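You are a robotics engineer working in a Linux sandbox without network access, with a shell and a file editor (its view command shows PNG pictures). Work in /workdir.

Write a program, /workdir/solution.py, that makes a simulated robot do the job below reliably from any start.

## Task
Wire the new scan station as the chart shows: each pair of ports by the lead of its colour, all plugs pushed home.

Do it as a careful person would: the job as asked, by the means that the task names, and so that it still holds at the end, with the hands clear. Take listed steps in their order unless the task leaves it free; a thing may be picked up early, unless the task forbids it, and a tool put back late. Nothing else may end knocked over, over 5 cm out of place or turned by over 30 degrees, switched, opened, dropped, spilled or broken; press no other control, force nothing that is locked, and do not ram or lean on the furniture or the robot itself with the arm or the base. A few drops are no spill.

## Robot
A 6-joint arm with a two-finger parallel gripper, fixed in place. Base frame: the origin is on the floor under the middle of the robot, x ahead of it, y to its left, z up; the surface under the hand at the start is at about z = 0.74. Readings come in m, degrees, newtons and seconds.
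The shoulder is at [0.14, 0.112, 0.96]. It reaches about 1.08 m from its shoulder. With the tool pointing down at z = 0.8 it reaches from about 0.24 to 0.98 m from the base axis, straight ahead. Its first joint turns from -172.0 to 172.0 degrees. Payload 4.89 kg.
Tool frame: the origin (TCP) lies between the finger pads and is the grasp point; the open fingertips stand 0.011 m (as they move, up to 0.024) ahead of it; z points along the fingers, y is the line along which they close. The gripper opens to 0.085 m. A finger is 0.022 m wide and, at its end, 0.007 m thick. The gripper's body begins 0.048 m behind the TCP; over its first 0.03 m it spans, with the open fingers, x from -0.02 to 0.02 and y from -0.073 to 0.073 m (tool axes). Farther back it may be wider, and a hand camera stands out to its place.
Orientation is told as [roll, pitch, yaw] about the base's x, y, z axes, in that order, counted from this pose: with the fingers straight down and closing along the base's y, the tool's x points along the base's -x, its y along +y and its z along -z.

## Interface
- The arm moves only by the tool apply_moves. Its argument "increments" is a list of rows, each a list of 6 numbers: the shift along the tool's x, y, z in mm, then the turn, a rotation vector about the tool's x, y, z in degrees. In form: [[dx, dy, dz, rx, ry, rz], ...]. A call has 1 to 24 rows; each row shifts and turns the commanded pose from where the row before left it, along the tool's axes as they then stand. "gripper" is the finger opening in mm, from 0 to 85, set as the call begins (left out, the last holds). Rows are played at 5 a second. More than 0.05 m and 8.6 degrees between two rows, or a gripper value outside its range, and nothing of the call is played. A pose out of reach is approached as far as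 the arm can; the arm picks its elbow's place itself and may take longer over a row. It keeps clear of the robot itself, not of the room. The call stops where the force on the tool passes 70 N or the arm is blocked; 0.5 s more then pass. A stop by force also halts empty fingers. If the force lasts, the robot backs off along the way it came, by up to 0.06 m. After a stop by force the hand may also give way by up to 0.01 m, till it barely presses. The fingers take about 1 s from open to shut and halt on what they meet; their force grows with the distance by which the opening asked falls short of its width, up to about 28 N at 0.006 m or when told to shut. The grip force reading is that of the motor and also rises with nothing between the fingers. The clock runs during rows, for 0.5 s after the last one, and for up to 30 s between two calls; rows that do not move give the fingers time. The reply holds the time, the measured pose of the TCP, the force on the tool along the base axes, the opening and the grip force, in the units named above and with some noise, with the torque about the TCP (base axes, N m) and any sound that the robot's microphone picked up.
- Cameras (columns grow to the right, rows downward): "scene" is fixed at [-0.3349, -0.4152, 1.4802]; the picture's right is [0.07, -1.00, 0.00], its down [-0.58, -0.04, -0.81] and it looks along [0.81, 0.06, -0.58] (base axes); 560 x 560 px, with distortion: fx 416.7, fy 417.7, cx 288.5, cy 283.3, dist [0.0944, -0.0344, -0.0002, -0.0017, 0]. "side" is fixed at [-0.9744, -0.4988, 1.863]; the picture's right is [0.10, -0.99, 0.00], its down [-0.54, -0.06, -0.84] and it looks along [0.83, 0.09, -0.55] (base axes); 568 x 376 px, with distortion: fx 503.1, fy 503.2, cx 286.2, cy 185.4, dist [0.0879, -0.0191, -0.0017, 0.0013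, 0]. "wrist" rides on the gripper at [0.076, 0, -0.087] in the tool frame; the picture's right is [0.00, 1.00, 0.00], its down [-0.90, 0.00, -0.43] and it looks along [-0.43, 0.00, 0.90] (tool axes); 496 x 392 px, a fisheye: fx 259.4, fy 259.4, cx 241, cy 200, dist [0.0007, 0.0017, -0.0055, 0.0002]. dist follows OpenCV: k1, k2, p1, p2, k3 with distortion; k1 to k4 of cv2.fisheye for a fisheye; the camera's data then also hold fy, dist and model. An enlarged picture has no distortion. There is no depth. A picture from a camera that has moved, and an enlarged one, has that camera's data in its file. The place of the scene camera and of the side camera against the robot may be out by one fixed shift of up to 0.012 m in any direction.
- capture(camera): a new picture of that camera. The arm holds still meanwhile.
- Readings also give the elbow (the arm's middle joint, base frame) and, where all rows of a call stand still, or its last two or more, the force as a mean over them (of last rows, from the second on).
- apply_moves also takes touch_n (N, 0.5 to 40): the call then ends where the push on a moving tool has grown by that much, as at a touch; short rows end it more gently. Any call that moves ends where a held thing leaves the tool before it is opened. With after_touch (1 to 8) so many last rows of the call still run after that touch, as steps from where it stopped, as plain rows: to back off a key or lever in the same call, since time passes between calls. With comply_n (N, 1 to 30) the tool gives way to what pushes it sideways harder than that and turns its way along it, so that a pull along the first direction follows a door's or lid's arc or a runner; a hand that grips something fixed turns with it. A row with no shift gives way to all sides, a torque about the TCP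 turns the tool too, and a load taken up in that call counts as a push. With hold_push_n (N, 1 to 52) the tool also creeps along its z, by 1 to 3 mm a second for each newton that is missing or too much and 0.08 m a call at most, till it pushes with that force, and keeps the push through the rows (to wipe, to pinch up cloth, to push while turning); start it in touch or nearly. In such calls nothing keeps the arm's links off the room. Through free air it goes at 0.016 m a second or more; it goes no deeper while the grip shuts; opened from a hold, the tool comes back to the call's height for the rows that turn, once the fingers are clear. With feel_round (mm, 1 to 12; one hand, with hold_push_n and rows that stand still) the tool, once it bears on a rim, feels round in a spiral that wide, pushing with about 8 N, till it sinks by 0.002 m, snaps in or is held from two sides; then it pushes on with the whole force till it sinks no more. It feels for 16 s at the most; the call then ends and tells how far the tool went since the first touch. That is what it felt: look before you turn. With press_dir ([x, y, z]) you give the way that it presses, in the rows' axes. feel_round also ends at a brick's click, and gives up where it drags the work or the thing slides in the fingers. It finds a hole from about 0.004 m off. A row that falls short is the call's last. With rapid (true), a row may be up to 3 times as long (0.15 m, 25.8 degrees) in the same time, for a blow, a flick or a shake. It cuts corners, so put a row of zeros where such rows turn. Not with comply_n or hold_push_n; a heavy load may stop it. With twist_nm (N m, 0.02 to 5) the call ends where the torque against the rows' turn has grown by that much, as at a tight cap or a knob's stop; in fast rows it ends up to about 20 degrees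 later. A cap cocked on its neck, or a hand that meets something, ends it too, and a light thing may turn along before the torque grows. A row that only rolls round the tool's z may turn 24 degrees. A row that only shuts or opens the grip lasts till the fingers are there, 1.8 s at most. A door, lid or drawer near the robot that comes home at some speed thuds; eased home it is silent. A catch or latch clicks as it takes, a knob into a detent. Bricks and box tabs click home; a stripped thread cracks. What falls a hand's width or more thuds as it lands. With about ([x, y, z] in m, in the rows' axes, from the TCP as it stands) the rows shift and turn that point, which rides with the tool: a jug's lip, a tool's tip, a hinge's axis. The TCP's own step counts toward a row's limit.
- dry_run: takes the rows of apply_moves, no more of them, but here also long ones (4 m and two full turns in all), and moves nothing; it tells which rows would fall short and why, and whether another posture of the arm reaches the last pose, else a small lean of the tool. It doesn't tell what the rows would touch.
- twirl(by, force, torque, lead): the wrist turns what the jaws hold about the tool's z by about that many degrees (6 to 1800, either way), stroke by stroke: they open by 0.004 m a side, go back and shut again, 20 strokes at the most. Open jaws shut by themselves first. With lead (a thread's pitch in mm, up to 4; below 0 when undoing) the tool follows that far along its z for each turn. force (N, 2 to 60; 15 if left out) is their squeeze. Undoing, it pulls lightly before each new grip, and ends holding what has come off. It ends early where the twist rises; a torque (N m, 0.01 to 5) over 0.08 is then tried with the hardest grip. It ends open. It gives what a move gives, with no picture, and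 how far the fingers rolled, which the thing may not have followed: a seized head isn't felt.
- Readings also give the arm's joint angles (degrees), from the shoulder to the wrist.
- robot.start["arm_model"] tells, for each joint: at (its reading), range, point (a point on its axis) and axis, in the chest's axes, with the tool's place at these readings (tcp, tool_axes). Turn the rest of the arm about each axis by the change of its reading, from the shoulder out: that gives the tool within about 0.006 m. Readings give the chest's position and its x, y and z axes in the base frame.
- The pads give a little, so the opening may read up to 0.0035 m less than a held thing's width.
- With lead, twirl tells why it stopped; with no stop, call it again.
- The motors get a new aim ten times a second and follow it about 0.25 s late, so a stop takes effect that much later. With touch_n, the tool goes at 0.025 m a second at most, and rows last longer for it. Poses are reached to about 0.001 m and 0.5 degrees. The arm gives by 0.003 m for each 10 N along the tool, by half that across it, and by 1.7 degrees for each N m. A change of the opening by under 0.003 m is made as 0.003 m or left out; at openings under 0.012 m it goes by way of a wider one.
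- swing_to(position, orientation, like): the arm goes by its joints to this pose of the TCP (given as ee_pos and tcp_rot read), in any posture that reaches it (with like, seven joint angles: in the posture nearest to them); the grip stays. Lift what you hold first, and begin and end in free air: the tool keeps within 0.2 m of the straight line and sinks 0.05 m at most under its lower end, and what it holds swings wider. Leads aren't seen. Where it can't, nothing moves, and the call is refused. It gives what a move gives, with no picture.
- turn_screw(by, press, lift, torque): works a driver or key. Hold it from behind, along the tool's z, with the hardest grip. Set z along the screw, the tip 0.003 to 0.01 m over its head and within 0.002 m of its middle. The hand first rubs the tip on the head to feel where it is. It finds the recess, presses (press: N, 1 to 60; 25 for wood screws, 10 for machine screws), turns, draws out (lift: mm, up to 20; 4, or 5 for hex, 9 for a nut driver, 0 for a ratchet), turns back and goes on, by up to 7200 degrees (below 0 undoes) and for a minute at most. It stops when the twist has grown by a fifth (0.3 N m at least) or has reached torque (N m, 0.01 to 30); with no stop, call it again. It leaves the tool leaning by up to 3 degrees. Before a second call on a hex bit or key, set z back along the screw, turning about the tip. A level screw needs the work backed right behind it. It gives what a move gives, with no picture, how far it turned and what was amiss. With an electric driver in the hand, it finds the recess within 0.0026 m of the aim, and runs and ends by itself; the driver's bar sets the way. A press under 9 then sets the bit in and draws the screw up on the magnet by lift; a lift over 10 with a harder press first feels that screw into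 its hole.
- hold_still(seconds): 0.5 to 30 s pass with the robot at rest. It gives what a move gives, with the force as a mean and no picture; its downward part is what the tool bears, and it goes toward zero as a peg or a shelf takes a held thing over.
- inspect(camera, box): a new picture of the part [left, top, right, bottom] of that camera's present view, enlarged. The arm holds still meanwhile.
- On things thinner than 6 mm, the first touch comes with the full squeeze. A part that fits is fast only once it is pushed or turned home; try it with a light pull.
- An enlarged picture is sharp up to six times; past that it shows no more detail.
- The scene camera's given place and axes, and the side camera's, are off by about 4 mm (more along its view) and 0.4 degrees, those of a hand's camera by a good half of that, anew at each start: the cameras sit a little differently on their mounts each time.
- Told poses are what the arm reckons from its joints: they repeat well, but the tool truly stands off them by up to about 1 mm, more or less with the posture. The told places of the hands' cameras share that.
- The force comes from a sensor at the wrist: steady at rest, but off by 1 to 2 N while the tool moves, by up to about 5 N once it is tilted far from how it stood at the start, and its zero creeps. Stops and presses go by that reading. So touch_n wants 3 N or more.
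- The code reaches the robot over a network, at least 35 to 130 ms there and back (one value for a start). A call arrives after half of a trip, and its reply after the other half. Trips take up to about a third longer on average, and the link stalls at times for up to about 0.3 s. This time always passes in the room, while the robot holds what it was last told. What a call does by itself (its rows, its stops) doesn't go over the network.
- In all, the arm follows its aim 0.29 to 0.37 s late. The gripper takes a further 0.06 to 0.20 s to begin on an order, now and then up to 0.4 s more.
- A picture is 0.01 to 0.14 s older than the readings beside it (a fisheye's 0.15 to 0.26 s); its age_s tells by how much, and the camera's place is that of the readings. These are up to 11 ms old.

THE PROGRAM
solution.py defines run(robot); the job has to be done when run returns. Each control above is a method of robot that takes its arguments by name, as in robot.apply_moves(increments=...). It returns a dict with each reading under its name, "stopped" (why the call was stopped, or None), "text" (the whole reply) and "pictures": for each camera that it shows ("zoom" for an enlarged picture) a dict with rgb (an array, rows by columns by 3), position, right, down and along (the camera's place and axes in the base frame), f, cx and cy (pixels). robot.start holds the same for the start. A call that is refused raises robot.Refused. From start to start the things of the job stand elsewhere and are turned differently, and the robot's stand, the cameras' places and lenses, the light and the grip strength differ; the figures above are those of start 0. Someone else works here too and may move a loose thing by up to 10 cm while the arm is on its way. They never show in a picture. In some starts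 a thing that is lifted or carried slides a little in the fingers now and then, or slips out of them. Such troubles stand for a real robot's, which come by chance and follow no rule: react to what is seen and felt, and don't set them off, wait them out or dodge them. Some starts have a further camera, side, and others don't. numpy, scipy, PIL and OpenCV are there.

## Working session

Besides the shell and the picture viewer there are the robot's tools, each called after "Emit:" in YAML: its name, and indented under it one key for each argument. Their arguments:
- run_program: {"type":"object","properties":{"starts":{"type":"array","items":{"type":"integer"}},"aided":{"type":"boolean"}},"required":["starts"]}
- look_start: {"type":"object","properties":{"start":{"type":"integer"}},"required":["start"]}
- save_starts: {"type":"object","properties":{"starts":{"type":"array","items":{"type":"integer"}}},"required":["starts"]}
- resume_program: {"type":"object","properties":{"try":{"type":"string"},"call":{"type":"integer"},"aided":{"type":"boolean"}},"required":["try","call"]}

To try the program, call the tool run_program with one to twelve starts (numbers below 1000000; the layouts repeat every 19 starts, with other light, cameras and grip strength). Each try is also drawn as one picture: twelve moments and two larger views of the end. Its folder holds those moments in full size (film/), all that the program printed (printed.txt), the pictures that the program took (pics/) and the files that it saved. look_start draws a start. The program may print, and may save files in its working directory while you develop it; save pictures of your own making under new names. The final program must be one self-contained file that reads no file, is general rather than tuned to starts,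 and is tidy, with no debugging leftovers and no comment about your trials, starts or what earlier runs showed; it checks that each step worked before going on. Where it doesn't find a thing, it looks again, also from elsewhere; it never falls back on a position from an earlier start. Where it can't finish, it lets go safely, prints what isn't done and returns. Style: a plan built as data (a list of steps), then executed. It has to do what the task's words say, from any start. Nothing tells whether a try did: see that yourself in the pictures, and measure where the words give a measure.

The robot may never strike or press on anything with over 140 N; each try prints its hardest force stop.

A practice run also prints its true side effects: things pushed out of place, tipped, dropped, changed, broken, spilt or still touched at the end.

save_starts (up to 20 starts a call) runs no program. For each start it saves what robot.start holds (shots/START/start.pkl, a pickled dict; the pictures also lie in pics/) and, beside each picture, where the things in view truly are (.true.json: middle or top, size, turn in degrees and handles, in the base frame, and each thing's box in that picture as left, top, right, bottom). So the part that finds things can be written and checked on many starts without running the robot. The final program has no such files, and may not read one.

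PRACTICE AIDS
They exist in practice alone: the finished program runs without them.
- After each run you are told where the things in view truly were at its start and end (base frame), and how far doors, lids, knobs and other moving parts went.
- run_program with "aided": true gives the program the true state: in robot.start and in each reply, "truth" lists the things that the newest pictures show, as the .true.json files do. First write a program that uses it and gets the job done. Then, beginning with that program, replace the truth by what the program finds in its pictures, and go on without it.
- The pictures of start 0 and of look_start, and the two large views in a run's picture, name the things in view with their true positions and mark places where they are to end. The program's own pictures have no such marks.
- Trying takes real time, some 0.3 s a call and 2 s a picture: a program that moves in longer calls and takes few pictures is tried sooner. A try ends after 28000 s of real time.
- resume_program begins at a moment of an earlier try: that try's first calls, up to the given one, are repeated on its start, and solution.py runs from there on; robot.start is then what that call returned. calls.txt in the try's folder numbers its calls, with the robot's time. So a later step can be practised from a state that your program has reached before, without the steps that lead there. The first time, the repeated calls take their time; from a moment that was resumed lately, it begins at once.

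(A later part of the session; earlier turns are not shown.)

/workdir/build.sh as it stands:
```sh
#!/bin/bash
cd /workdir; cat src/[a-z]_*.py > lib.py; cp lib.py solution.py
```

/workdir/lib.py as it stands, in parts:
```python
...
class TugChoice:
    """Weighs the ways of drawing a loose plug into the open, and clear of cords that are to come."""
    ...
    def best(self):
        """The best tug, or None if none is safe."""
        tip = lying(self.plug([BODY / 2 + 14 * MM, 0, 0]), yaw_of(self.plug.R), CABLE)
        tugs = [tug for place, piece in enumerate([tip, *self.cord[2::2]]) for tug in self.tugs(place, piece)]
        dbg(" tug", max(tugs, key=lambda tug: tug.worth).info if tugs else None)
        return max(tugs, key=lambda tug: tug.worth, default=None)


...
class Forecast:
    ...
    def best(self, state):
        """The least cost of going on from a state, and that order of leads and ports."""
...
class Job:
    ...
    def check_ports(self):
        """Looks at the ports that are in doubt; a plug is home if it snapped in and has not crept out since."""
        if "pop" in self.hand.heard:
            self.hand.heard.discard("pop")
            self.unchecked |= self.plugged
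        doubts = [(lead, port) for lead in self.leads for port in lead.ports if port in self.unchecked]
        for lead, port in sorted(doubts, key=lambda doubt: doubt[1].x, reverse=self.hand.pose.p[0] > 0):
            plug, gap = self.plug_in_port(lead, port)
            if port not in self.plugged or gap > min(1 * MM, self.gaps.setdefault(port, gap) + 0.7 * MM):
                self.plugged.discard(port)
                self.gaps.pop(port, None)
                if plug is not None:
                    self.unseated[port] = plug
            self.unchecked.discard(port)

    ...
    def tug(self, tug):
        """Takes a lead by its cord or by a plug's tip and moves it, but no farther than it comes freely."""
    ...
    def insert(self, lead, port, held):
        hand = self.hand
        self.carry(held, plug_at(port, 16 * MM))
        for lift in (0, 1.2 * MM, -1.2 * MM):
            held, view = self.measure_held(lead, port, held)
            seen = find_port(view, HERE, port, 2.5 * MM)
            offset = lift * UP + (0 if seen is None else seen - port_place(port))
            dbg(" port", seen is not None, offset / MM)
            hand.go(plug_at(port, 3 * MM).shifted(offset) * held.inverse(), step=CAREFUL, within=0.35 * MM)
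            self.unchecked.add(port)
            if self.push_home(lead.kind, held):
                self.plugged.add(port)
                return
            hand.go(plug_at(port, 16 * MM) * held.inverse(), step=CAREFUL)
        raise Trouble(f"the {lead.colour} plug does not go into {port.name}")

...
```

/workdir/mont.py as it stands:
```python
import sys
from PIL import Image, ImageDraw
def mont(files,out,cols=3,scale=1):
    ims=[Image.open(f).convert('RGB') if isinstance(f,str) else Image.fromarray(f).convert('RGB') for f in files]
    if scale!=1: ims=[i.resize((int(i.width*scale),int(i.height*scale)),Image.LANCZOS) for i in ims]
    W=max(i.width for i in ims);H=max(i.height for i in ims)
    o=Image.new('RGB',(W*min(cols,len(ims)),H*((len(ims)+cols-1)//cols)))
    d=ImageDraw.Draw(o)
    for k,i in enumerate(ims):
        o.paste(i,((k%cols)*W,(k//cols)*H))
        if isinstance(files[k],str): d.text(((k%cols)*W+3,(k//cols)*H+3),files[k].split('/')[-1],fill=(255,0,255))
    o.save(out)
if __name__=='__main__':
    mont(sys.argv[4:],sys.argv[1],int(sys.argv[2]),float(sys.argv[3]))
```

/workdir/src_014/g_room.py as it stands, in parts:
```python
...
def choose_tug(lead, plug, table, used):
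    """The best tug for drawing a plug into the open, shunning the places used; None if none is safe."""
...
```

```bash
cd /workdir && cat src/e_table.py src/z_debug.py; cat t12.py; cat t16.py; cat mkresume.py; cat tmp/e3.py
```

```text
# ------------------------------------------------------------------- the map of the table

def plug_at(port, standoff=None):
    """The pose of a plug that is home in a port, or whose tip stands off from it by so much."""
    back = 0.0 if standoff is None else port.kind.tip + standoff
    return Pose(port_place(port) - [0, BODY / 2 + back, 0], turn("z", 90))


def lying(place, heading, thickness):
    """The pose of a plug or a piece of cord that lies flat on the table."""
    return Pose(np.array([place[0], place[1], thickness / 2]), turn("z", heading))


def cord_height(points, ports):
    """How high a cord's top is at these points, as it hangs from the ports down to the table."""
    heights = np.full(len(points), CABLE)
    for port in ports:
        share = ramp(np.hypot(points[:, 0] - port.x, points[:, 1] + BODY + BOOT), 0, 0.17)
        heights = np.maximum(heights, CABLE + (PORT_HEIGHT - CABLE / 2) * np.cos(share * np.pi / 2) ** 2)
    return heights


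class TableMap:
    """The leads' colours laid onto the table in front of the devices, from views from above."""
    CORNER = np.array([TABLE_X[0], TABLE_Y[0], 9 * MM])
    SHAPE = (332, 1300)

    def __init__(self, views, leads, plugged):
        self.plugged = set(plugged)
        self.maps = np.zeros((*self.SHAPE, len(COLOURS)), np.float32)
        self.eyes = np.zeros((*self.SHAPE, 3))
        rows, cols = np.indices(self.SHAPE)
        nearest, tables = np.full(self.SHAPE, np.inf), []
        for view in views:
            maps, table = colour_maps(view)
            tables.append(table)
            for port in plugged:
                half = np.array([BODY, port.kind.width, port.kind.height]) / 2 + 3 * MM
                fill(maps, view.pixels(plug_at(port)(box_corners(-half, half))))
            uv = view.pixels(self.CORNER + np.dstack([cols, rows, 0 * rows]) * MM)
            col, row = self.cell(view.pose.p)
            distance = np.where(view.holds(uv), np.hypot(cols - col, rows - row), np.inf)
            take, nearest = distance < nearest, np.minimum(distance, nearest)
            self.maps[take] = np.dstack([sample(maps[..., k], uv) for k in range(len(COLOURS))])[take]
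            self.eyes[take] = view.pose.p
        self.table = np.median(tables, 0)
        self.spots = {lead: self.spot(lead, len(set(lead.ports) - self.plugged)) for lead in leads}
        for lead, colour in itertools.product(leads, ("black", "white")):
            half = np.array([BODY, lead.kind.width, 0]) / 2 + [3 * MM, 3 * MM, 0]
            corners = box_corners(-half if colour != lead.colour else half * [1, -1, 0], half + [lead.kind.tip, 0, 0])
            for plug in self.plugs(lead):
                fill(self.maps[..., COLOURS.index(colour)], self.cell(plug(corners)))

    def cell(self, points):
        return (np.asarray(points)[..., :2] - self.CORNER[:2]) / MM

    def of(self, colour):
        return self.maps[..., COLOURS.index(colour)].copy()

    def spot(self, lead, count):
        """The scores and poses of up to so many of a lead's plugs on the table, the likeliest first."""
        chance = self.of(lead.colour)
        rows, cols = np.nonzero(cv2.blur(chance, (9, 9)) > 0.55)
        if not count or not len(rows):
            return []
        top, left = max(rows.min() - 50, 0), max(cols.min() - 50, 0)
        window = np.s_[top:rows.max() + 50, left:cols.max() + 50]
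        hidden = self.maps[window].max(-1) - chance[window]
        spots = spot_plugs(chance[window] + 0.4 * hidden, lead.kind, MM, count)
        dbg(" spots", lead.colour, [round(float(s[0]), 2) for s in spots])
        return [(score, lying(self.CORNER[:2] + np.array([col + left, row + top]) * MM, heading, lead.kind.height))
                for score, col, row, heading in spots]

    def plugs(self, lead, faint=False):
        """The loose plugs of a lead that show well, or also those that show only faintly."""
        return [plug for score, plug in self.spots[lead] if faint or score > 0.6]

    def cord(self, lead, plug):
        """Follows the cord from a loose plug, also under others; returns poses along it that face the plug."""
        own = self.of(lead.colour)
        chance = blur(np.maximum(own, 0.45 * self.maps.max(-1)), 1.2)
        poses, shown = [plug.nudged([-(BODY / 2 + BOOT) / MM, 0, 0, 0, 0, 0])], 0
        bends = np.arange(-30, 31, 5)
        for k in range(1, 25):
            turned = [poses[-1].nudged([0, 0, 0, 0, 0, bend]) for bend in bends]
            behind = np.array([pose(np.outer([-3, -6, -9, -12, -16], [MM, 0, 0])) for pose in turned])
            scores = sample(chance, self.cell(behind)).mean(1) - 0.003 * abs(bends)
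            if scores.max() < 0.2 or k > shown + 12:
                break
            best = turned[np.argmax(scores)]
            poses.append(lying(best([-6 * MM, 0, 0]), yaw_of(best.R), CABLE))
            if sample(own, self.cell([[poses[-1].p]])) > 0.5:
                shown = k
        return poses[1:shown + 1]

    def along(self, chance, cord, sides):
        """A map's highest value at these distances (mm) to the left of a cord, three times for each piece."""
        marks = np.array(list(itertools.product((4, 2, 0), sides, [0]))) * MM
        return sample(chance, self.cell([piece(marks) for piece in cord])).reshape(len(cord), 3, -1).max(2)

    def bare(self, lead, plug):
        """The poses along a loose plug's cord up to where another lead covers it."""
        cord = self.cord(lead, plug)
        if not cord:
            return cord
        others = np.delete(self.maps, COLOURS.index(lead.colour), 2).max(2)
        covered = (self.along(self.of(lead.colour), cord, range(-2, 3)) < 0.5) & (self.along(others, cord, [0]) > 0.5)
        return cord[:np.argmax([*covered.any(1), True])]

    def beneath(self, lead, plug):
        """The leads that the bare part of a loose plug's cord lies upon, and how far behind the plug."""
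        cord, found = self.bare(lead, plug), {}
        for other in self.spots if cord else ():
            left, right = (self.along(self.of(other.colour), cord, sides).max(1) > 0.6
                           for sides in ((3, 5, 7), (-3, -5, -7)))
            crossed = np.flatnonzero(left & ndimage.maximum_filter1d(right, 9))
            if other is not lead and len(crossed):
                found[other] = np.linalg.norm(cord[crossed[0]].p - plug.p)
        return found

    def points(self, lead, plug=None, cord=()):
        """Points on what shows of a lead, leaving out one plug and a stretch of its cord."""
        mask = (blur(self.of(lead.colour), 0.8) > 0.5).astype(np.uint8)
        if plug is not None:
            col, row = np.clip(self.cell(plug.p).astype(int), 0, np.array(self.SHAPE[::-1]) - 1)
            sight = self.eyes[row, col] - plug.p
            smear = 3.5 * MM + 9 * MM * np.hypot(*sight[:2]) / sight[2]
            half = np.array([BODY / 2 + lead.kind.tip + smear, lead.kind.width / 2 + smear, 0])
            fill(mask, self.cell(plug(box_corners(-half - [20 * MM, 0, 0], half))))
        for piece in cord:
            fill(mask, self.cell(piece(box_corners([-22 * MM, -5 * MM, 0], [6 * MM, 5 * MM, 0]))))
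        bodies = cv2.morphologyEx(mask, cv2.MORPH_OPEN, cv2.getStructuringElement(cv2.MORPH_ELLIPSE, (10, 10)))
        rows, cols = 2 * np.array(np.nonzero(mask[::2, ::2]))
        points, eyes = self.CORNER + np.c_[cols, rows, 0 * rows] * MM, self.eyes[rows, cols]
        heights = np.where(bodies[rows, cols], lead.kind.height,
                           cord_height(points, [port for port in lead.ports if port in self.plugged]))
        return eyes + (points - eyes) * ((eyes[:, 2] - heights) / (eyes[:, 2] - points[:, 2]))[:, None]


def fill(image, corners):
    """Blanks the part of an image that lies between the corners."""
    mask = np.zeros(image.shape[:2], np.uint8)
    cv2.fillConvexPoly(mask, cv2.convexHull(np.rint(np.clip(corners, -9999, 9999)).astype(np.int32)), 1)
    image[mask > 0] = 0


# DEV-ONLY recorder
import json as _json, time as _time, traceback as _tb
import sys as _sys
DBG = _sys.stdout
_SHOWN = []
LABELS = []
class _Rec:
    def __init__(s, robot):
        s.robot = robot; s.start = robot.start; s.Refused = robot.Refused; s.log = [("start", {}, s.strip(robot.start))]; s.last = robot.start; s.npic = 0; s.time = 0
    def strip(s, r):
        r = dict(r)
        if r.get("pictures"): r["pictures"] = {c: {k: v for k, v in p.items() if k != "rgb"} for c, p in r["pictures"].items()}
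        return r
    def __getattr__(s, name):
        def call(**kw):
            r = getattr(s.robot, name)(**kw); s.log.append((name, kw, s.strip(r))); s.last = r; s.time = r.get('time', s.time)
            if r.get("pictures"): s.npic += 1
            return r
        return call
_run = run
def run(robot):
    global REC, DBG
    REC = _Rec(robot)
    if getattr(robot, "offline", False) is not True: DBG = open("dbg.txt", "w")
    try:
        _run(REC)
    finally:
        if getattr(robot, "offline", False) is not True:
            with open("log.json", "w") as f: _json.dump(REC.log, f, default=lambda o: np.asarray(o).tolist())
            SAVE_SHOWN("")
def SAVE_SHOWN(prefix):
    for k in range(0, len(_SHOWN), 24):
        ims = _SHOWN[k:k + 24]; ims = ims + [0 * ims[0]] * (-len(ims) % 6)
        cv2.imwrite(f"{prefix}fits{k // 24}.png", np.vstack([np.hstack(ims[i:i + 6]) for i in range(0, len(ims), 6)])[..., ::-1])
def dbg(*a):
    with np.printoptions(suppress=True, linewidth=200):
        print(f"[c{len(REC.log) - 1} t{REC.time:.0f}]", *[np.round(x, 2) if isinstance(x, (np.ndarray, float, np.floating)) else x for x in a], file=DBG)
    DBG.flush()
def ANG(R):
    return np.round(Rotation.from_matrix(R).as_euler('ZYX', degrees=True), 1)
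def SHOW(P, pose, label=None):
    v = P.view; im = np.clip(255 * (v.rgb * 1.4 / 255) ** 0.75, 0, 255).astype(np.uint8).copy()
    uv, pixel = P.drawn
    c = v.pixels(pose.p); r = 0.032 / pixel; s = 150 / r
    im = cv2.warpAffine(im, np.array([[s, 0, 150 - s * c[0]], [0, s, 150 - s * c[1]]]), (300, 300), flags=cv2.INTER_CUBIC)
    to = lambda q: np.clip((q - c) * s + 150, -999, 999)
    for q, ww in zip(to(uv), P.part): cv2.circle(im, (int(q[0] * 16), int(q[1] * 16)), 14, (0, 255, 255) if ww > 0.5 else (255, 0, 255), -1, cv2.LINE_AA, 4)
    k = P.kind; tip = [(BODY / 2 + k.tip, a * k.tip_size[0] / 2, b * k.tip_size[1] / 2) for a, b in ((1, 1), (1, -1), (-1, -1), (-1, 1))]
    cv2.polylines(im, [(to(v.pixels(pose(tip))) * 16).astype(np.int32)], True, (255, 128, 0), 1, cv2.LINE_AA, 4)
    cv2.putText(im, label or f"c{len(REC.log) - 1}", (3, 14), 0, 0.5, (255, 0, 255), 1)
    _SHOWN.append(im)
# grip and tug choice on recorded tries -> tmp/tugsN.png
import sys,re,lib,time
from sv import *
from t10 import leads,P
from multiprocessing import Pool
lib.dbg=lambda *a: None
def one(d):
    A=views(d); plugged={}; seen=set(); out=[]
    for ln in open(d+'/dbg.txt'):
        m=re.match(r'\[c(\d+) t\d+\] == (\w+) ([A-Z0-9 ]+?) \[',ln)
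        if m: lead=[l for l in leads if l.colour==m[2]][0]; port=P[m[3]]; plugged.pop(port,None)
        if 'snap' in ln: plugged[port]=lead.colour
        m=re.match(r'\[c(\d+) t\d+\]  above \[(.*?)\] \[(.*?)\] (\S+)',ln)
        if m:
            c=int(m[1]); plug=Pose(np.array(m[2].split(),float)*MM,Rotation.from_euler('ZYX',np.array(m[3].split(),float),degrees=True).as_matrix())
            key=tuple(np.round(plug.p*100))
            if key in seen: continue
            seen.add(key); v=view(A[c]); T=TableMap([v],leads,plugged); C=Clutter(T,lead,plug); tilt,sp=C.choose(plug,lead.kind.width,lead.kind.height,PLUG_TILTS)
            if sp<0.5*MM:
                t=time.time(); tug=choose_tug(lead,plug,T,[]); t=time.time()-t
                S=310; cell=0.66*MM; corner=plug.p+[-S/2*cell,0.07,0]; im,_=v.plane(corner,np.array([cell,0,0]),np.array([0,-cell,0]),(S,S)); im=np.clip(im*1.25,0,255).astype(np.uint8).copy()
                to=lambda p:np.rint((np.asarray(p)-corner)[...,:2]*[1,-1]/cell).astype(np.int32)
                for q in to(np.array([p.p for p in T.cord(lead,plug)]).reshape(-1,3)): cv2.circle(im,tuple(map(int,q)),1,(255,0,255),-1)
                if tug:
                    for g,col in ((tug.grip,(0,255,255)),(tug.end,(255,128,0))):
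                        for sgn in (1,-1):
                            y0=(tug.width+PLAY)/2; cv2.polylines(im,[to(g([(x*MM,sgn*y,FINGERTIP) for x,y in((-11,y0),(11,y0),(11,y0+7*MM),(-11,y0+7*MM))]))],True,col,1)
                cv2.putText(im,f'{d[5:].replace("start","")} c{c} {sp/MM:.1f} {t:.1f}s',(2,12),0,0.45,(0,0,255),1); cv2.putText(im,str(tug and tug.info),(2,S-5),0,0.45,(0,0,255),1); out.append(im)
    return out
if __name__=='__main__':
    cv2.setNumThreads(1); ims=sum(Pool().map(one,sys.argv[1:]),[]); print(len(ims))
    for k in range(0,len(ims),24): mont(ims[k:k+24],f'tmp/tugs{k//24}.png',6,1)
# order and endangered plugs at each recorded survey (first only with -1)
import sys,re,lib,time
from sv import *
from t10 import leads,P
from multiprocessing import Pool
lib.dbg=lambda *a: None
def one(d):
    A,G=surveys(d); T=TableMap([view(A[i]) for i in G[0]],leads,set()); loose={}
    for l in leads: loose.update(match_plugs(l,T.plugs(l),set()))
    t=time.time(); F=Forecast(leads,loose,T); o=F.order(); t=time.time()-t; E=[]
    sh=lambda l,p:l.colour[:3]+'LR'[l.ports.index(p)]
    for k in range(len(o)):
        first=o[k][0]
        for m in range(k+1,len(o)):
            lead,port=o[m]; done={x:frozenset(e for _,e in o[:m] if e in x.ports) for x in leads}
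            g=grip_pose(F.plug(lead,port,done[lead]),lead.kind.height,12)
            if lead is not first and clearance(g,lead.kind.width,F.lie(first,done[first])[0],FINGERS)<0: E.append(first.colour[:3]+'>'+sh(lead,port))
    return f"{d[5:]:16} {F.best((frozenset(),)*6)[0]:.1f} {' '.join(sh(l,p) for l,p in o)} | {sorted(set(E))} now {[sh(l,p) for l,p,_ in F.endangered()]} {t:.1f}s"
if __name__=='__main__':
    cv2.setNumThreads(1); print('\n'.join(Pool().map(one,sys.argv[1:])))
"""python3 mkresume.py RUN body.py : solution.py = lib + state of RUN + body (defines exp(job))"""
import sys,json,rp,sv,numpy as np
from scipy.spatial.transform import Rotation
d=sys.argv[1]; st,fix=sv.frame(d); s=rp.load(d)[0][2]; s.pop('text',None); s['pictures']={'wrist':s['pictures']['wrist']}
code=f'''
_START = _json.loads({json.dumps(s)!r})
def _run(robot):
    now = robot.start
    _START["pictures"]["wrist"]["rgb"] = np.zeros((392, 496, 3)); robot.start = _START
    job = Job(robot); hand = job.hand
    hand.work_in(Pose(np.array({st.p.tolist()}), np.array({st.R.tolist()}))); hand.fix = Pose(np.array({fix.p.tolist()}), np.array({fix.R.tolist()}))
    dbg("station", hand.base.inverse().p / MM, yaw_of(hand.base.inverse().R), "fix", hand.fix.p / MM, np.degrees(Rotation.from_matrix(hand.fix.R).as_rotvec()), "rot")
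    hand.play([STILL])
    P = {{p.name: p for p in PORTS}}
    job.leads = [Lead(c,(P[a],P[b])) for c,a,b in [("black","PRINTER DC","POWER A"),("blue","PRINTER USB","TERMINAL 1"),("red","POWER B","TERMINAL DC"),("green","TERMINAL 3","SCANNER USB"),("yellow","TERMINAL LAN","NETWORK LAN"),("white","TERMINAL 2","SCALE USB")]]
    exp(job, P)
'''
open('solution.py','w').write(open('lib.py').read()+code+open(sys.argv[2]).read())
def exp(job, P):
    hand = job.hand
    for n, c in (("POWER B", "red"), ("PRINTER USB", "blue"), ("TERMINAL 1", "blue")): job.plugged[P[n]] = c
    L = {l.colour: l for l in job.leads}
    lead = L["green"]
    plug, table, eye = job.examine(lead, np.array([53, -108, 5.5]) * MM)
    tip = lying(plug([BODY / 2 + 14 * MM, 0, 0]), yaw_of(plug.R), CABLE)
    grip = grip_pose(tip, CABLE, 0); width = lead.kind.tip_size[0]
    job.travel(grip.nudged([0, 0, -48, 0, 0, 0]), opening=width + PLAY)
    job.descend(grip); hand.grip(0); dbg("tip", hand.opening / MM, hand.squeeze)
    end = grip.shifted(np.array([-70, 0, 0]) * MM)
    hand.go(grip.shifted(30 * MM * UP), step=CAREFUL)
    hand.zoom(plug.p + 40 * MM * UP, 0.08)
    hand.go(end.shifted(30 * MM * UP), end.shifted(np.array([0, 15, 1.5]) * MM), step=CAREFUL)
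    job.let_go(width)
    job.look_down((0.02, -0.15, 0), 0.3, 0.13)
```

```bash
cd /workdir && cat src/d_plugs.py
```

```text
# -------------------------------------------------------------------- seeing the plugs
# A plug's frame has its origin in the middle of the body, x toward the tip and z up.

# Tints as log(red / green) and log(blue / green), counted from the table's tint.
TINTS = {"blue": (-0.45, 0.67), "green": (-0.62, -0.31), "red": (0.86, 0.10), "yellow": (0.08, -0.95)}
NEUTRAL = np.array([-0.075, 0.17])
COLOURS = ("black", "blue", "red", "green", "yellow", "white")
ROUNDING = 2 * MM


def ramp(values, low, high):
    return np.clip((values - low) / (high - low), 0, 1).astype(np.float32)


def tint_and_shade(rgb, table):
    """Tint and log brightness of pixels, with the table's colour taken as plain."""
    logs = np.log(rgb * (table.mean(-1, keepdims=True) / table) + 6)
    return logs[..., [0, 2]] - logs[..., 1:2], logs.mean(-1)


def tinted(tint, colour):
    """How surely each tint is that of a coloured lead."""
    strength = np.linalg.norm(TINTS[colour])
    along = tint @ np.array(TINTS[colour]) / strength
    least = 0.36 if colour == "blue" else 0.18
    return ramp(along, least, least + 0.16) * ramp(along / (np.linalg.norm(tint, axis=-1) + 1e-6), 0.8, 0.9)


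def colour_maps(view):
    """For a view from above: how surely each pixel shows each lead, and the table's colour."""
    rgb = blur(view.rgb, 0.8)
    top = np.zeros(rgb.shape[:2], np.uint8)
    x = np.clip(view.pose.p[0] + np.array([-0.4, 0.4]), *TABLE_X)
    corners = view.pixels([(x[i], TABLE_Y[j], 0) for i, j in ((0, 0), (1, 0), (1, 1), (0, 1))])
    cv2.fillConvexPoly(top, np.clip(corners, -9999, 9999).astype(np.int32), 1)
    overall = np.median(rgb[top > 0], 0) + 1
    tint, _ = tint_and_shade(rgb, overall)
    bare = top * (np.linalg.norm(tint, axis=-1) < 0.2) * (tint @ unit(NEUTRAL) < 0.09)
    bare = cv2.erode(cv2.medianBlur(bare, 3), np.ones((3, 3), np.uint8)).astype(np.float32)[..., None]
    sums = blur(np.dstack([rgb * bare, bare]), 7 * MM * view.picture["f"] / view.pose.p[2])
    table = (sums[..., :3] + 0.01 * overall) / (sums[..., 3:] + 0.01)
    tint, shade = tint_and_shade(rgb, table)
    shade = shade - np.log(table.mean(-1) + 6)
    maps = {colour: tinted(tint, colour) for colour in TINTS}
    neutral = ramp(np.linalg.norm(tint - NEUTRAL, axis=-1), 0.24, 0.15)
    neutral *= 1 - cv2.dilate(maps["blue"], np.ones((5, 5), np.uint8))
    maps["black"] = neutral * ramp(tint[..., 1] - 0.12 * shade, 0.08, 0.16) * ramp(shade, -0.08, -0.28)
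    maps["white"] = neutral * ramp(tint[..., 1], 0.0, 0.06) * ramp(shade, 0.08, 0.22)
    return np.dstack([maps[colour] for colour in COLOURS]), overall


def plug_template(kind, heading, cell):
    """Weights that sum to one over a plug and its cord lying free, and to less elsewhere."""
    n = int(46 * MM / cell)
    y, x = np.mgrid[-n:n + 1, -n:n + 1] * cell
    along, across = np.moveaxis(np.dstack([x, y]) @ turn("z", heading)[:2, :2], -1, 0)
    across, side = abs(across), kind.width / 2
    body = (abs(along) < BODY / 2) & (across < side)
    cord = (along < -BODY / 2) & (along > -42 * MM) & (across < CABLE / 2)
    beside = (abs(along) < BODY / 2 + 5 * MM) & (across > side + MM) & (across < side + 5 * MM)
    ends = (abs(abs(along) - BODY / 2 - 3.5 * MM) < 2.5 * MM) & (across > 4.5 * MM) & (across < side + MM)
    ahead = (along > BODY / 2 + kind.tip + 2 * MM) & (along < 42 * MM) & (across < 3 * MM)
    zones = ((body, 0.8), (cord, 0.2), (beside, -0.3), (ends, -0.12), (ahead, -0.1))
    return sum(zone * (weight / zone.sum()) for zone, weight in zones).astype(np.float32)


def spot_plugs(chance, kind, cell, count):
    """The likeliest plugs in a map of one colour, as (score, column, row, heading)."""
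    headings = np.arange(0, 360, 7.5)
    scores = np.array([cv2.filter2D(chance, -1, plug_template(kind, heading, cell),
                                    borderType=cv2.BORDER_CONSTANT) for heading in headings])
    best, found = scores.max(0), []
    for _ in range(count):
        row, col = np.unravel_index(np.argmax(best), best.shape)
        if best[row, col] < 0.45:
            break
        found.append((best[row, col], col, row, headings[np.argmax(scores[:, row, col])]))
        mask = (plug_template(kind, found[-1][3], cell) > 0).astype(np.uint8)
        rows, cols = np.nonzero(cv2.dilate(mask, np.ones((int(10 * MM / cell),) * 2, np.uint8)))
        best[np.clip(rows + row - len(mask) // 2, 0, best.shape[0] - 1),
             np.clip(cols + col - len(mask) // 2, 0, best.shape[1] - 1)] = 0
    return found


def outline(kind, eye):
    """Points where sight lines from the eye graze a plug, and the way outward at each."""
    half = np.array([BODY, kind.width, kind.height]) / 2 - ROUNDING
    marks = []
    for axis, first, second in itertools.product(range(3), (-1, 1), (-1, 1)):
        others = [k for k in range(3) if k != axis]
        corner = np.zeros(3)
        corner[others] = half[others] * [first, second]
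        if np.sum((eye - corner)[others] * [first, second] > 0) == 1:
            way = np.eye(3)[axis]
            out = unit(np.cross(way, eye - corner))
            out *= np.sign(out @ np.sign(corner))
            marks += [(corner + t * half[axis] * way + ROUNDING * out, out)
                      for t in np.linspace(-1, 1, int(2 * half[axis] / MM) + 1)]
    for corner in box_corners(-half, half):
        side = unit(np.cross([1, 0, 0], eye - corner))
        for angle in np.radians(np.arange(11.25, 360, 22.5)):
            out = np.cos(angle) * side + np.sin(angle) * unit(np.cross(side, eye - corner))
            if np.all(out * corner > 0):
                marks.append((corner + ROUNDING * out, out))

    def behind_boot(point):
        sight = unit(point - eye)
        nearest = point - sight * (point[1:] @ sight[1:]) / (sight[1:] @ sight[1:])
        return point[0] < -half[0] and -2 * BODY < nearest[0] < 0 and np.linalg.norm(nearest[1:]) < 4.0 * MM

    marks = [mark for mark in marks if not behind_boot(mark[0])]
    side = unit(np.cross([1, 0, 0], eye))
    for back, sign in itertools.product([*np.arange(1, 9.5, 1.0), *np.arange(11.5, 18, 1.5)], (-1, 1)):
        radius = (3.8 - 0.1 * back) * MM if back < BOOT / MM else CABLE / 2
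        point = np.array([-BODY / 2 - back * MM, 0, 0]) + sign * radius * side
        line = point + unit(point - eye) * np.arange(-30, 31)[:, None] * MM
        if not np.all(abs(line) < half + ROUNDING + 0.5 * MM, axis=1).any():
            marks.append((point, sign * side))
    return np.array(marks).transpose(1, 0, 2)


class PlugPicture:
    """A close view, prepared for finding the edges of a lead's plug.

    hidden lists where its body shows no edge: a direction in its frame and the cosine round that.
    """
    STEP = 0.1 * MM

    def __init__(self, view, lead, table, hidden=()):
        self.view, self.colour, self.kind, self.hidden = view, lead.colour, lead.kind, hidden
        self.rgb = blur(view.rgb, 0.7)
        tint = tint_and_shade(blur(view.rgb, 1.2), table)[0]
        self.chance = tinted(tint, lead.colour) if lead.colour in TINTS else tint @ NEUTRAL / (NEUTRAL @ NEUTRAL)

    def edges(self, pose, reach):
        """Looks across the outline of a plug at this pose, as far as reach to either side.

        Returns how far each outline point moves outward (m) per mm and degree of a nudge,
        and along each line both how much it looks like the plug's edge and the raw slope.
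        """
        view = self.view
        points, outward = outline(self.kind, pose.inverse()(view.pose.p))
        for direction, limit in self.hidden:
            free = (outward @ direction < limit) | (points[:, 0] < -BODY / 2)
            points, outward = points[free], outward[free]
        uv = view.pixels(pose(points))
        normal = (view.pixels(pose(points + outward * self.STEP)) - uv)
        pixel = self.STEP / np.linalg.norm(normal, axis=1).mean()
        motion = np.stack([np.sum((view.pixels(pose.nudged(nudge)(points)) - uv) * normal, 1)
                           for nudge in np.eye(6)], 1) * self.STEP / np.sum(normal ** 2, 1)[:, None]
        lines = uv[:, None] + normal[:, None] * np.arange(-int(reach / self.STEP), int(reach / self.STEP) + 1)[:, None]
        asides = [normal[:, None, ::-1] * [k, -k] for k in range(-4, 5, 2)]
        rgb, chance = (np.mean([sample(image, lines + aside) for aside in asides], 0)
                       for image in (self.rgb, self.chance.astype(np.float32)))
        sharp, soft = max(0.5 * pixel / self.STEP, 0.7), max(3 * pixel, 0.6 * MM) / self.STEP
        slope = (ndimage.gaussian_filter1d(rgb, sharp, 1, order=1, mode="nearest")
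                 - ndimage.gaussian_filter1d(rgb, soft, 1, order=1, mode="nearest"))
        level = ndimage.gaussian_filter1d(rgb.mean(-1), soft, 1, mode="nearest") + 15
        size = np.linalg.norm(slope, axis=2)
        contrast = size / level * pixel / self.STEP
        drop = -2.5 * soft * ndimage.gaussian_filter1d(chance, soft, 1, order=1, mode="nearest")
        if self.colour in TINTS:
            likeness = ramp(drop, 0.1, 0.5)
        else:
            expected = slope.mean(-1) * (1 if self.colour == "black" else -1) > 0
            likeness = np.where(expected, 1, 0.35 if self.colour == "black" else 0.6) * (0.7 + 0.3 * ramp(drop, 0, 0.5))
        crest = size / (ndimage.maximum_filter1d(size, 2 * int(0.6 * soft) + 1, 1) + 1e-6)
        self.drawn = uv, pixel  # DEV
        return motion, likeness * crest * contrast / (contrast + 0.025) * view.holds(lines, 2), size


@dataclass(frozen=True)
class Doubt:
    """By how much a pose is usually out and at the most, as three shifts (mm) and turns (degrees).

    grids tells in which order these are searched: three of them at a time, with the count of steps.
    """
    usual: tuple
    most: tuple
    grids: tuple


SIDEWAYS, LENGTHWISE = ((1, 5, 3), (31, 19, 7)), ((0, 2, 4), (45, 17, 17))
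FROM_ABOVE = Doubt((3, 3, 0.1, 0.3, 0.3, 5), (6, 4.5, 0, 0, 0, 9), (SIDEWAYS, LENGTHWISE))
ON_TABLE = Doubt((1, 1, 0.5, 2, 1.2, 1.5), (4, 3, 5, 18, 16, 5), (SIDEWAYS, LENGTHWISE))
IN_HAND = Doubt((0.7, 0.5, 0.5, 1, 1.5, 0.8), (9, 1.5, 5, 12, 14, 3), (LENGTHWISE, SIDEWAYS))
IN_PORT = Doubt((2, 1, 0.2, 1, 0.5, 3), (9, 3, 0, 0, 0, 9), (SIDEWAYS, LENGTHWISE))
SIDES = (((0, 1, 0), 0.75), ((0, -1, 0), 0.75))
FRONT = (((1, 0, 0), 0.3),)


def fit_plug(picture, prior, doubt):
    """Fits a plug's pose to its outline, first over grids of nudges and then finely.

    Returns the pose and the share of the outline that lies on an edge.
    """
    step, cell = np.zeros(6), PlugPicture.STEP

    def unusual(x):
        return np.log1p((x / doubt.usual) ** 2)

    for share, (axes, counts) in itertools.product((1, 0.28), doubt.grids):
        motion, likeness, _ = picture.edges(prior.nudged(step), 12 * MM * share)
        likeness = ndimage.maximum_filter1d(likeness, 5 if share == 1 else 3, 1)
        grid = list(itertools.product(*[np.unique(np.linspace(-share, share, count) * doubt.most[axis])
                                        for axis, count in zip(axes, counts)]))
        nudges = np.zeros((len(grid), 6))
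        nudges[:, axes] = grid
        length = likeness.shape[1]
        places = np.clip(np.rint(nudges @ motion.T / cell).astype(int) + length // 2, 0, length - 1)
        scores = likeness[np.arange(len(motion)), places].sum(1) - 0.8 * unusual(step + nudges).sum(1)
        step = step + nudges[np.argmax(scores)]
    loose = np.array(doubt.most) > 0
    for _ in range(2):
        motion, likeness, size = picture.edges(prior.nudged(step), 2.5 * MM)
        motion, each = motion * loose, np.arange(len(motion))
        offsets = np.arange(likeness.shape[1]) - likeness.shape[1] // 2
        best = np.clip(np.argmax(likeness * np.exp(-0.5 * (offsets / 5) ** 2), 1), 1, len(offsets) - 2)
        before, here, after = (size[each, best + k] for k in (-1, 0, 1))
        between = np.clip(0.5 * (before - after) / np.minimum(before - 2 * here + after, -1e-6), -1, 1)
        gaps, weights = (offsets[best] + between) * cell, ramp(likeness[each, best], 0.1, 0.5)

        def misfit(x):
            miss = (motion @ x[:6] + x[6] * MM - gaps) / (0.2 * MM)
            return np.r_[0.6 * weights * np.sign(miss) * np.sqrt(np.log1p(miss ** 2)),
                         np.sign(step + x[:6]) * np.sqrt(unusual(step + x[:6])), x[6] / 0.2]

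        *nudge, bloom = least_squares(misfit, np.zeros(7), max_nfev=40).x
        step = step + nudge
    fitting = weights * (abs(motion @ nudge + bloom * MM - gaps) < 0.45 * MM)
    picture.bloom = bloom  # DEV
    picture.part = fitting  # DEV
    return prior.nudged(step), fitting.mean()


def best_fit(picture, priors, doubt):
    """Fits from one prior after the other till a fit is good; a later one has to be clearly better."""
    best = None
    for prior in priors:
        fit = fit_plug(picture, prior, doubt)
        if best is None or fit[1] > best[1] + 0.12:
            best = fit
        if best[1] > 0.85:
            break
    return best


def propped(plug, eye):
    """A plug as it was seen from the eye, flat at first and then as its cord may prop it up."""
    way = (eye - plug.p) / (eye - plug.p)[2]
    return [plug.shifted(way * rise * MM).nudged([0, 0, 0, 0, droop, 0])
            for rise, droop in ((0, 0), (3, 14), (7, 28), (9, -10), (15, 15), (22, 0), (22, 28), (33, 3))]
```

```bash
cd /workdir && cat t10.py | head -20; cat sv.py; cat summ.py; cat endv.py; cat lastpics.py; ls runs | tail -30; nproc
```

```text
# planner on recorded first surveys
import sys,time,lib,pickle
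from sv import *
lib.dbg=lambda *a: print(*a) if a[0]=='order' else None
P={p.name:p for p in PORTS}
leads=[Lead(c,(P[a],P[b])) for c,a,b in [("black","PRINTER DC","POWER A"),("blue","PRINTER USB","TERMINAL 1"),("red","POWER B","TERMINAL DC"),("green","TERMINAL 3","SCANNER USB"),("yellow","TERMINAL LAN","NETWORK LAN"),("white","TERMINAL 2","SCALE USB")]]
if __name__=='__main__':
  for d in sys.argv[1:]:
    A,G=surveys(d); t=time.time(); T=TableMap([view(A[i]) for i in G[0]],leads,{}); loose={}
    for l in leads: loose.update(match_plugs(l,T.plugs(l),{}))
    t1=time.time(); wiring_order(leads,loose,T); print(len(loose),t1-t,time.time()-t1)
"""orthophoto of each survey of a run: python3 sv.py RUN [out]"""
import os,sys,rp,re,numpy as np,cv2
from lib import *
from mont import mont
def frame(d):
    m=re.search(r'station \[(.*?)\] (\S+) fix \[(.*?)\](?: \[(.*?)\] rot)?',open(d+('/dbg.txt' if os.path.exists(d+'/dbg.txt') else '/printed.txt')).read())
    st=Pose(np.array(m[1].split(),float)*MM,turn('z',float(m[2]))); fix=HERE.nudged([*map(float,m[3].split()),*(map(float,m[4].split()) if m[4] else (0,0,0))])
    return st,fix
def views(d):
    st,fix=frame(d); log=rp.load(d); out={}
    for i,(n,kw,r) in enumerate(log):
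        if i and r.get('pictures'):
            p=list(r['pictures'].values())[0]
            if p['file']: out[i]=(p,st.inverse()*View(dict(p,rgb=np.zeros((2,2,3)))).pose*fix)
    return out
def view(e): return View(rp.fill({'pictures':{'a':e[0]}})['pictures']['a'],e[1])
def ortho(V,h=0.009):
    shape=(400,1180); corner=np.array([-.56,-.37,h]); im=np.zeros((*shape,3),np.float32); best=np.full(shape,9.0); X=corner[0]+np.arange(shape[1])*MM
    for v in V:
        a,ok=v.plane(corner,np.array([MM,0,0]),np.array([0,MM,0]),shape); d=np.where(ok,abs(X-v.pose.p[0]),9); t=d<best; im[t]=a[t]; best=np.minimum(best,d)
    return np.clip(im[::-1]*1.3,0,255).astype(np.uint8).copy()
def surveys(d):
    A=views(d); S=[i for i,e in A.items() if 0.42<e[1].p[2]<0.47 and 'zoom' in e[0]['file'] and abs(e[1].R[2,2])>0.9]
    G=[]
    for i in S:
        if G and i-G[-1][-1]<=3 and len(G[-1])<3: G[-1].append(i)
        else: G.append([i])
    return A,G
if __name__=='__main__':
    d=sys.argv[1]; A,G=surveys(d); ims=[]
    sel=[int(x) for x in sys.argv[2].split(',')] if len(sys.argv)>2 else range(len(G))
    for g in [G[k] for k in sel]:
        im=ortho([view(A[i]) for i in g]); cv2.putText(im,f'c{g[-1]}',(5,390),0,0.9,(255,0,255),2); ims.append(im)
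    print(G); mont(ims,'tmp/sv.png',2,0.8)
"""unusual lines of the debug logs"""
import sys,re,numpy as np
for d in sys.argv[1:]:
    L=open(d+'/dbg.txt').read().split('\n'); out=[]; cur=''; gaps=[]; sup=dict(above=[],close=[],held=[]); snaps=[]; order=''; lastpush=None
    for ln in L:
        m=re.match(r'\[c(\d+) t(\d+)\] (.*)',ln)
        if not m: continue
        c,t=m[1],m[3].strip(); nums=lambda s:[float(x) for x in re.findall(r'-?\d+\.?\d*(?:e[-+]\d+)?',s)]
        if t.startswith('=='): cur=t[3:]; order+=cur.split()[0][:3]+' '; continue
        flag=False
        k=t.split()[0]
        if k in sup: s=nums(t)[6]; sup[k].append(s); flag=s<0.85
        if k=='held': v=nums(t); flag|=max(map(abs,v[:3]))>1.6 or max(map(abs,v[3:6]))>2.5
        if k=='close': v=nums(t); flag|=abs(v[4])>6 or abs(v[5])>6
        if k=='above': v=nums(t); flag|=np.hypot(v[7],v[8])>8
        if k=='room': flag=not t.startswith('room 12') or nums(t)[1]<0.5 or 'True' in t; t=t.replace('Effort','').replace('hindered=False','')
        if k in('tug','TROUBLE'): flag=True
        if k=='landed': flag='False' in t
        if k=='port': flag='False' in t or abs(nums(t)[0])>0.8 or abs(nums(t)[2])>1.1
        if k=='push':
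            if 'snap' in t: snaps.append(-nums(t)[2])
            flag=abs(nums(t)[2])>25 or 'pop' in t
        if t.startswith('in port'):
            v=nums(t[t.index('['):]); gaps.append(v[1]); flag=abs(v[1])>1.4 or v[6]<0.75
        if flag: out.append(f'   c{c} {re.sub(r" +"," ",cur)[:34]}: {re.sub(r" +"," ",t).replace("np.float64","")[:100]}')
    print(d[5:],order,'| gaps',min(gaps,default=0),max(gaps,default=0),'| min support',[min(v,default=0) for v in sup.values()],'| snaps',len(snaps))
    print('\n'.join(out))
"""the three last port views of each try, side by side -> tmp/m.png"""
import sys
from sv import *
ims=[]
for d in sys.argv[1:]:
    A=views(d); V=[view(A[i]) for i in [i for i in sorted(A) if 0.26<A[i][1].p[2]<0.32][-3:]]
    c=np.array([-.39,.02,.045]); shape=(130,1560); im=np.zeros((*shape,3),np.float32); best=np.full(shape,9.0); X=c[0]+np.arange(shape[1])*.0005
    for v in V:
        a,ok=v.plane(c,np.array([.0005,0,0]),np.array([0,-.0005,0]),shape); dd=np.where(ok,abs(X-v.pose.p[0]),9); t=dd<best; im[t]=a[t]; best=np.minimum(best,dd)
    im=np.clip(255*(im/np.percentile(im,99))**0.75,0,255).astype(np.uint8).copy(); cv2.putText(im,d[5:],(3,122),0,0.6,(255,0,255),2); ims.append(im)
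mont(ims,'tmp/m.png',1,1)
"""python3 lastpics.py RUN:idx,idx ... -> tmp/m.png (pictures by their place in pics/)"""
import sys,glob,cv2,numpy as np
from mont import mont
ims=[]
for a in sys.argv[1:]:
    d,sel=a.split(':'); F=sorted(glob.glob(d+'/pics/*.png'),key=lambda f:int(f.split('/')[-1].split('_')[0]))
    for k in map(int,sel.split(',')):
        im=cv2.imread(F[k])[::-1,::-1,::-1]; im=np.clip(255*(cv2.resize(im,(420,420),interpolation=cv2.INTER_AREA)*1.3/255)**0.8,0,255).astype(np.uint8).copy()
        cv2.putText(im,f'{d[5:8]} {k}',(3,16),0,0.6,(255,0,255),2); ims.append(im)
mont(ims,'tmp/m.png',min(4,len(ims)),1)
012_start16
012_start17
012_start18
012_start8
013_start0
013_start10
013_start13
013_start14
013_start16
013_start17
013_start18
013_start3
013_start5
013_start7
013_start8
013_start9
014_start134
014_start14778
014_start1925
014_start234569
014_start23459
014_start4229
014_start439
014_start47516
014_start6339
014_start760008
014_start95018
014_start973
015_start23459
016_start23459
2
```

```bash
cd /workdir && python3 - <<'E'
s=open('t12.py').read()
s=s.replace("plugged={}; seen","plugged=set(); seen").replace("plugged.pop(port,None)","plugged.discard(port)").replace("plugged[port]=lead.colour","plugged.add(port)")
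s=s.replace("choose_tug(lead,plug,T,[])","TugChoice(lead,plug,T,[]).best()").replace("(tug.end,","(tug.path[-1],")
s=s.replace("cv2.putText(im,str(tug and tug.info),(2,S-5),0,0.45,(0,0,255),1)","inf=' '.join(map(str,tug.info)) if tug else 'None'; cv2.putText(im,inf[:inf.find('room')],(2,S-20),0,0.45,(0,0,255),1); cv2.putText(im,inf[inf.find('room'):],(2,S-5),0,0.45,(0,0,255),1)")
open('t12.py','w').write(s)
E
./build.sh; time python3 t12.py runs/014_start23459 runs/014_start760008 runs/013_start16 runs/013_start18 runs/013_start13
```

```text
39
real	0m41.687s
user	1m4.072s
sys	0m1.888s
```

View /workdir/tmp/tugs0.png

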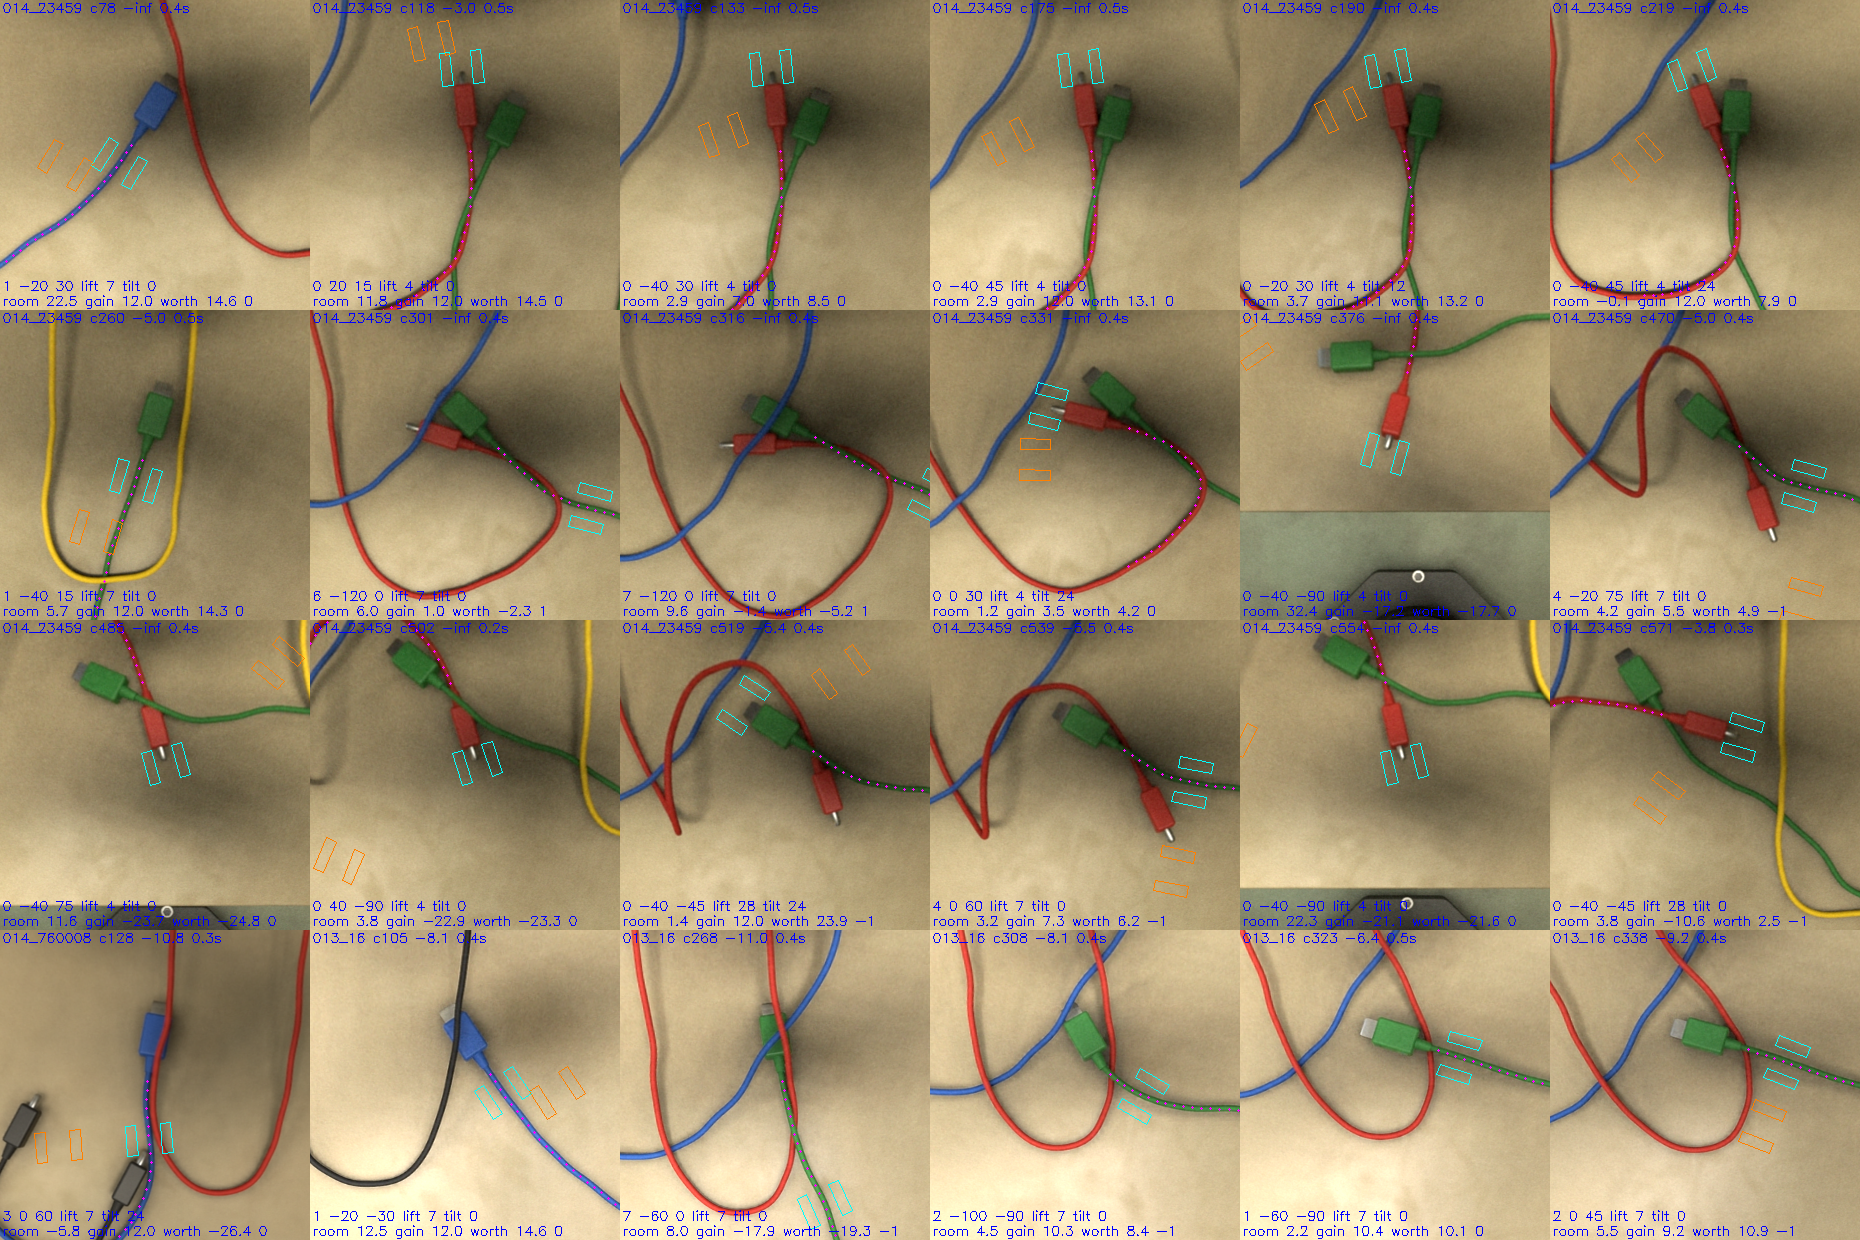

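```bash
cd /workdir && grep -n "c12[0-9]\|c13[0-9]\|c14[0-9]" runs/014_start760008/dbg.txt | grep -v spots | cut -c1-200; python3 sv.py runs/014_start760008 0,1,2,3; tail -22 runs/014_start760008/dbg.txt | cut -c1-160; tail -12 runs/014_start760008/calls.txt | cut -c1-200
```

```text
101:[c126 t207] order 4.64 [('blue', 'TERMINAL 1'), ('black', 'PRINTER DC'), ('black', 'POWER A'), ('green', 'TERMINAL 3'), ('yellow', 'TERMINAL LAN'), ('yellow', 'NETWORK LAN'), ('green', 'SCANNER US
102:[c126 t207] == blue TERMINAL 1 [-175.  -123.     5.5]
105:[c128 t211]  above [-173.77 -123.64    5.5 ] [79.4  0.   0. ] 0.64 moved [ 1.23 -0.64  0.  ]
106:[c128 t211]  room 12 -10.8 Effort(grips=1, tugs=[], hindered=False)
107:[c128 t211]  tug (24, 3, 0, 60, 24, -5.8, 12.0)
108:[c131 t217]  landed False [ 0.75 -5.27 12.36]
109:[c133 t221] TROUBLE a finger landed on something
120:[c145 t238] order 4.63 [('blue', 'TERMINAL 1'), ('black', 'PRINTER DC'), ('black', 'POWER A'), ('green', 'TERMINAL 3'), ('yellow', 'TERMINAL LAN'), ('yellow', 'NETWORK LAN'), ('green', 'SCANNER US
121:[c145 t238] == blue TERMINAL 1 [-175.  -124.     5.5]
124:[c147 t242]  above [-173.8  -123.55    5.5 ] [79.5  0.   0. ] 0.64 moved [1.2  0.45 0.  ]
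125:[c147 t242]  room 12 -10.69 Effort(grips=1, tugs=[3], hindered=False)
126:[c147 t242]  tug (24, 5, 60, 60, 24, -2.9, -1.3)
[[24, 26, 28], [30, 32, 34], [55, 57, 59], [61, 63, 65], [85, 87, 89], [91, 93, 95], [116, 118, 120], [122, 124, 126], [135, 137, 139], [141, 143, 145], [154, 156, 158], [160, 162, 164], [173, 175, 177], [179, 181], [194, 196, 198], [200, 202, 204], [213, 215, 217], [219, 221, 223], [232, 234, 236], [238, 240, 242], [255, 257, 259], [281, 283, 285], [308, 310, 312], [332, 334, 336], [357, 359, 361], [382, 384, 386], [408, 410, 412], [433, 435, 437], [458, 460, 462]]
[c466 t800]  close [ 264.3  -181.63    5.47] [11.6  0.3 -0.1] 1.0
[c468 t805]  landed True [ 0.38  0.43 -0.01]
[c469 t807]  grip 18.0 [-2.4  -0.36 22.57]
[c472 t813]  held [0.33 0.26 0.23] [-0.8 -0.3 -0.6] 0.97
[c472 t813]  port True [0.   0.   0.24]
[c476 t820]  push 3.18 [ 0.63 -8.27  0.5 ] set()
[c477 t822]  push 5.4 [  1.55 -14.99   1.6 ] set()
[c478 t824]  push 9.39 [  0.56 -19.23   1.8 ] {'snap'}
[c479 t825]  ease 9.41 [ 0.78 -0.64 -0.9 ] {'snap'}
[c483 t831]  in port SCANNER USB [0.11 0.54 0.  ] [89.7  0.   0. ] 1.0
[c483 t831]  in port NETWORK LAN [-0.36  0.6   0.  ] [90.5  0.   0. ] 1.0
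[c483 t831]  in port SCALE USB [-0.49  0.43  0.  ] [89.7  0.   0. ] 0.97
[c485 t834]  in port TERMINAL 1 [-0.39  0.36  0.  ] [90.2  0.   0. ] 1.0
[c485 t834]  in port TERMINAL DC [-0.08  0.51  0.  ] [90.2  0.   0. ] 1.0
[c485 t834]  in port TERMINAL 3 [-0.39  0.62  0.  ] [90.3  0.   0. ] 0.99
[c485 t834]  in port TERMINAL LAN [-0.35  0.26  0.  ] [90.1  0.   0. ] 1.0
[c485 t834]  in port TERMINAL 2 [0.02 0.26 0.  ] [90.2  0.   0. ] 1.0
[c487 t837]  in port PRINTER DC [0.14 0.69 0.  ] [90.4  0.   0. ] 1.0
[c487 t837]  in port POWER A [0.12 0.94 0.  ] [90.6  0.   0. ] 0.98
[c487 t837]  in port PRINTER USB [-0.17  0.73  0.  ] [90.5  0.   0. ] 1.0
[c487 t837]  in port POWER B [-1.41 -1.65  0.  ] [85.7  0.   0. ] 1.0
[c489 t839]  in port POWER B [-0.86 -1.01  0.  ] [86.7  0.   0. ] 1.0
479 825.3 s apply_moves
480 827.1 s apply_moves
481 828.9 s apply_moves
482 831.1 s apply_moves
483 831.2 s inspect
484 833.9 s apply_moves
485 834.0 s inspect
486 836.8 s apply_moves
487 836.9 s inspect
488 839.0 s apply_moves
489 839.1 s inspect
490 841.8 s apply_moves
```

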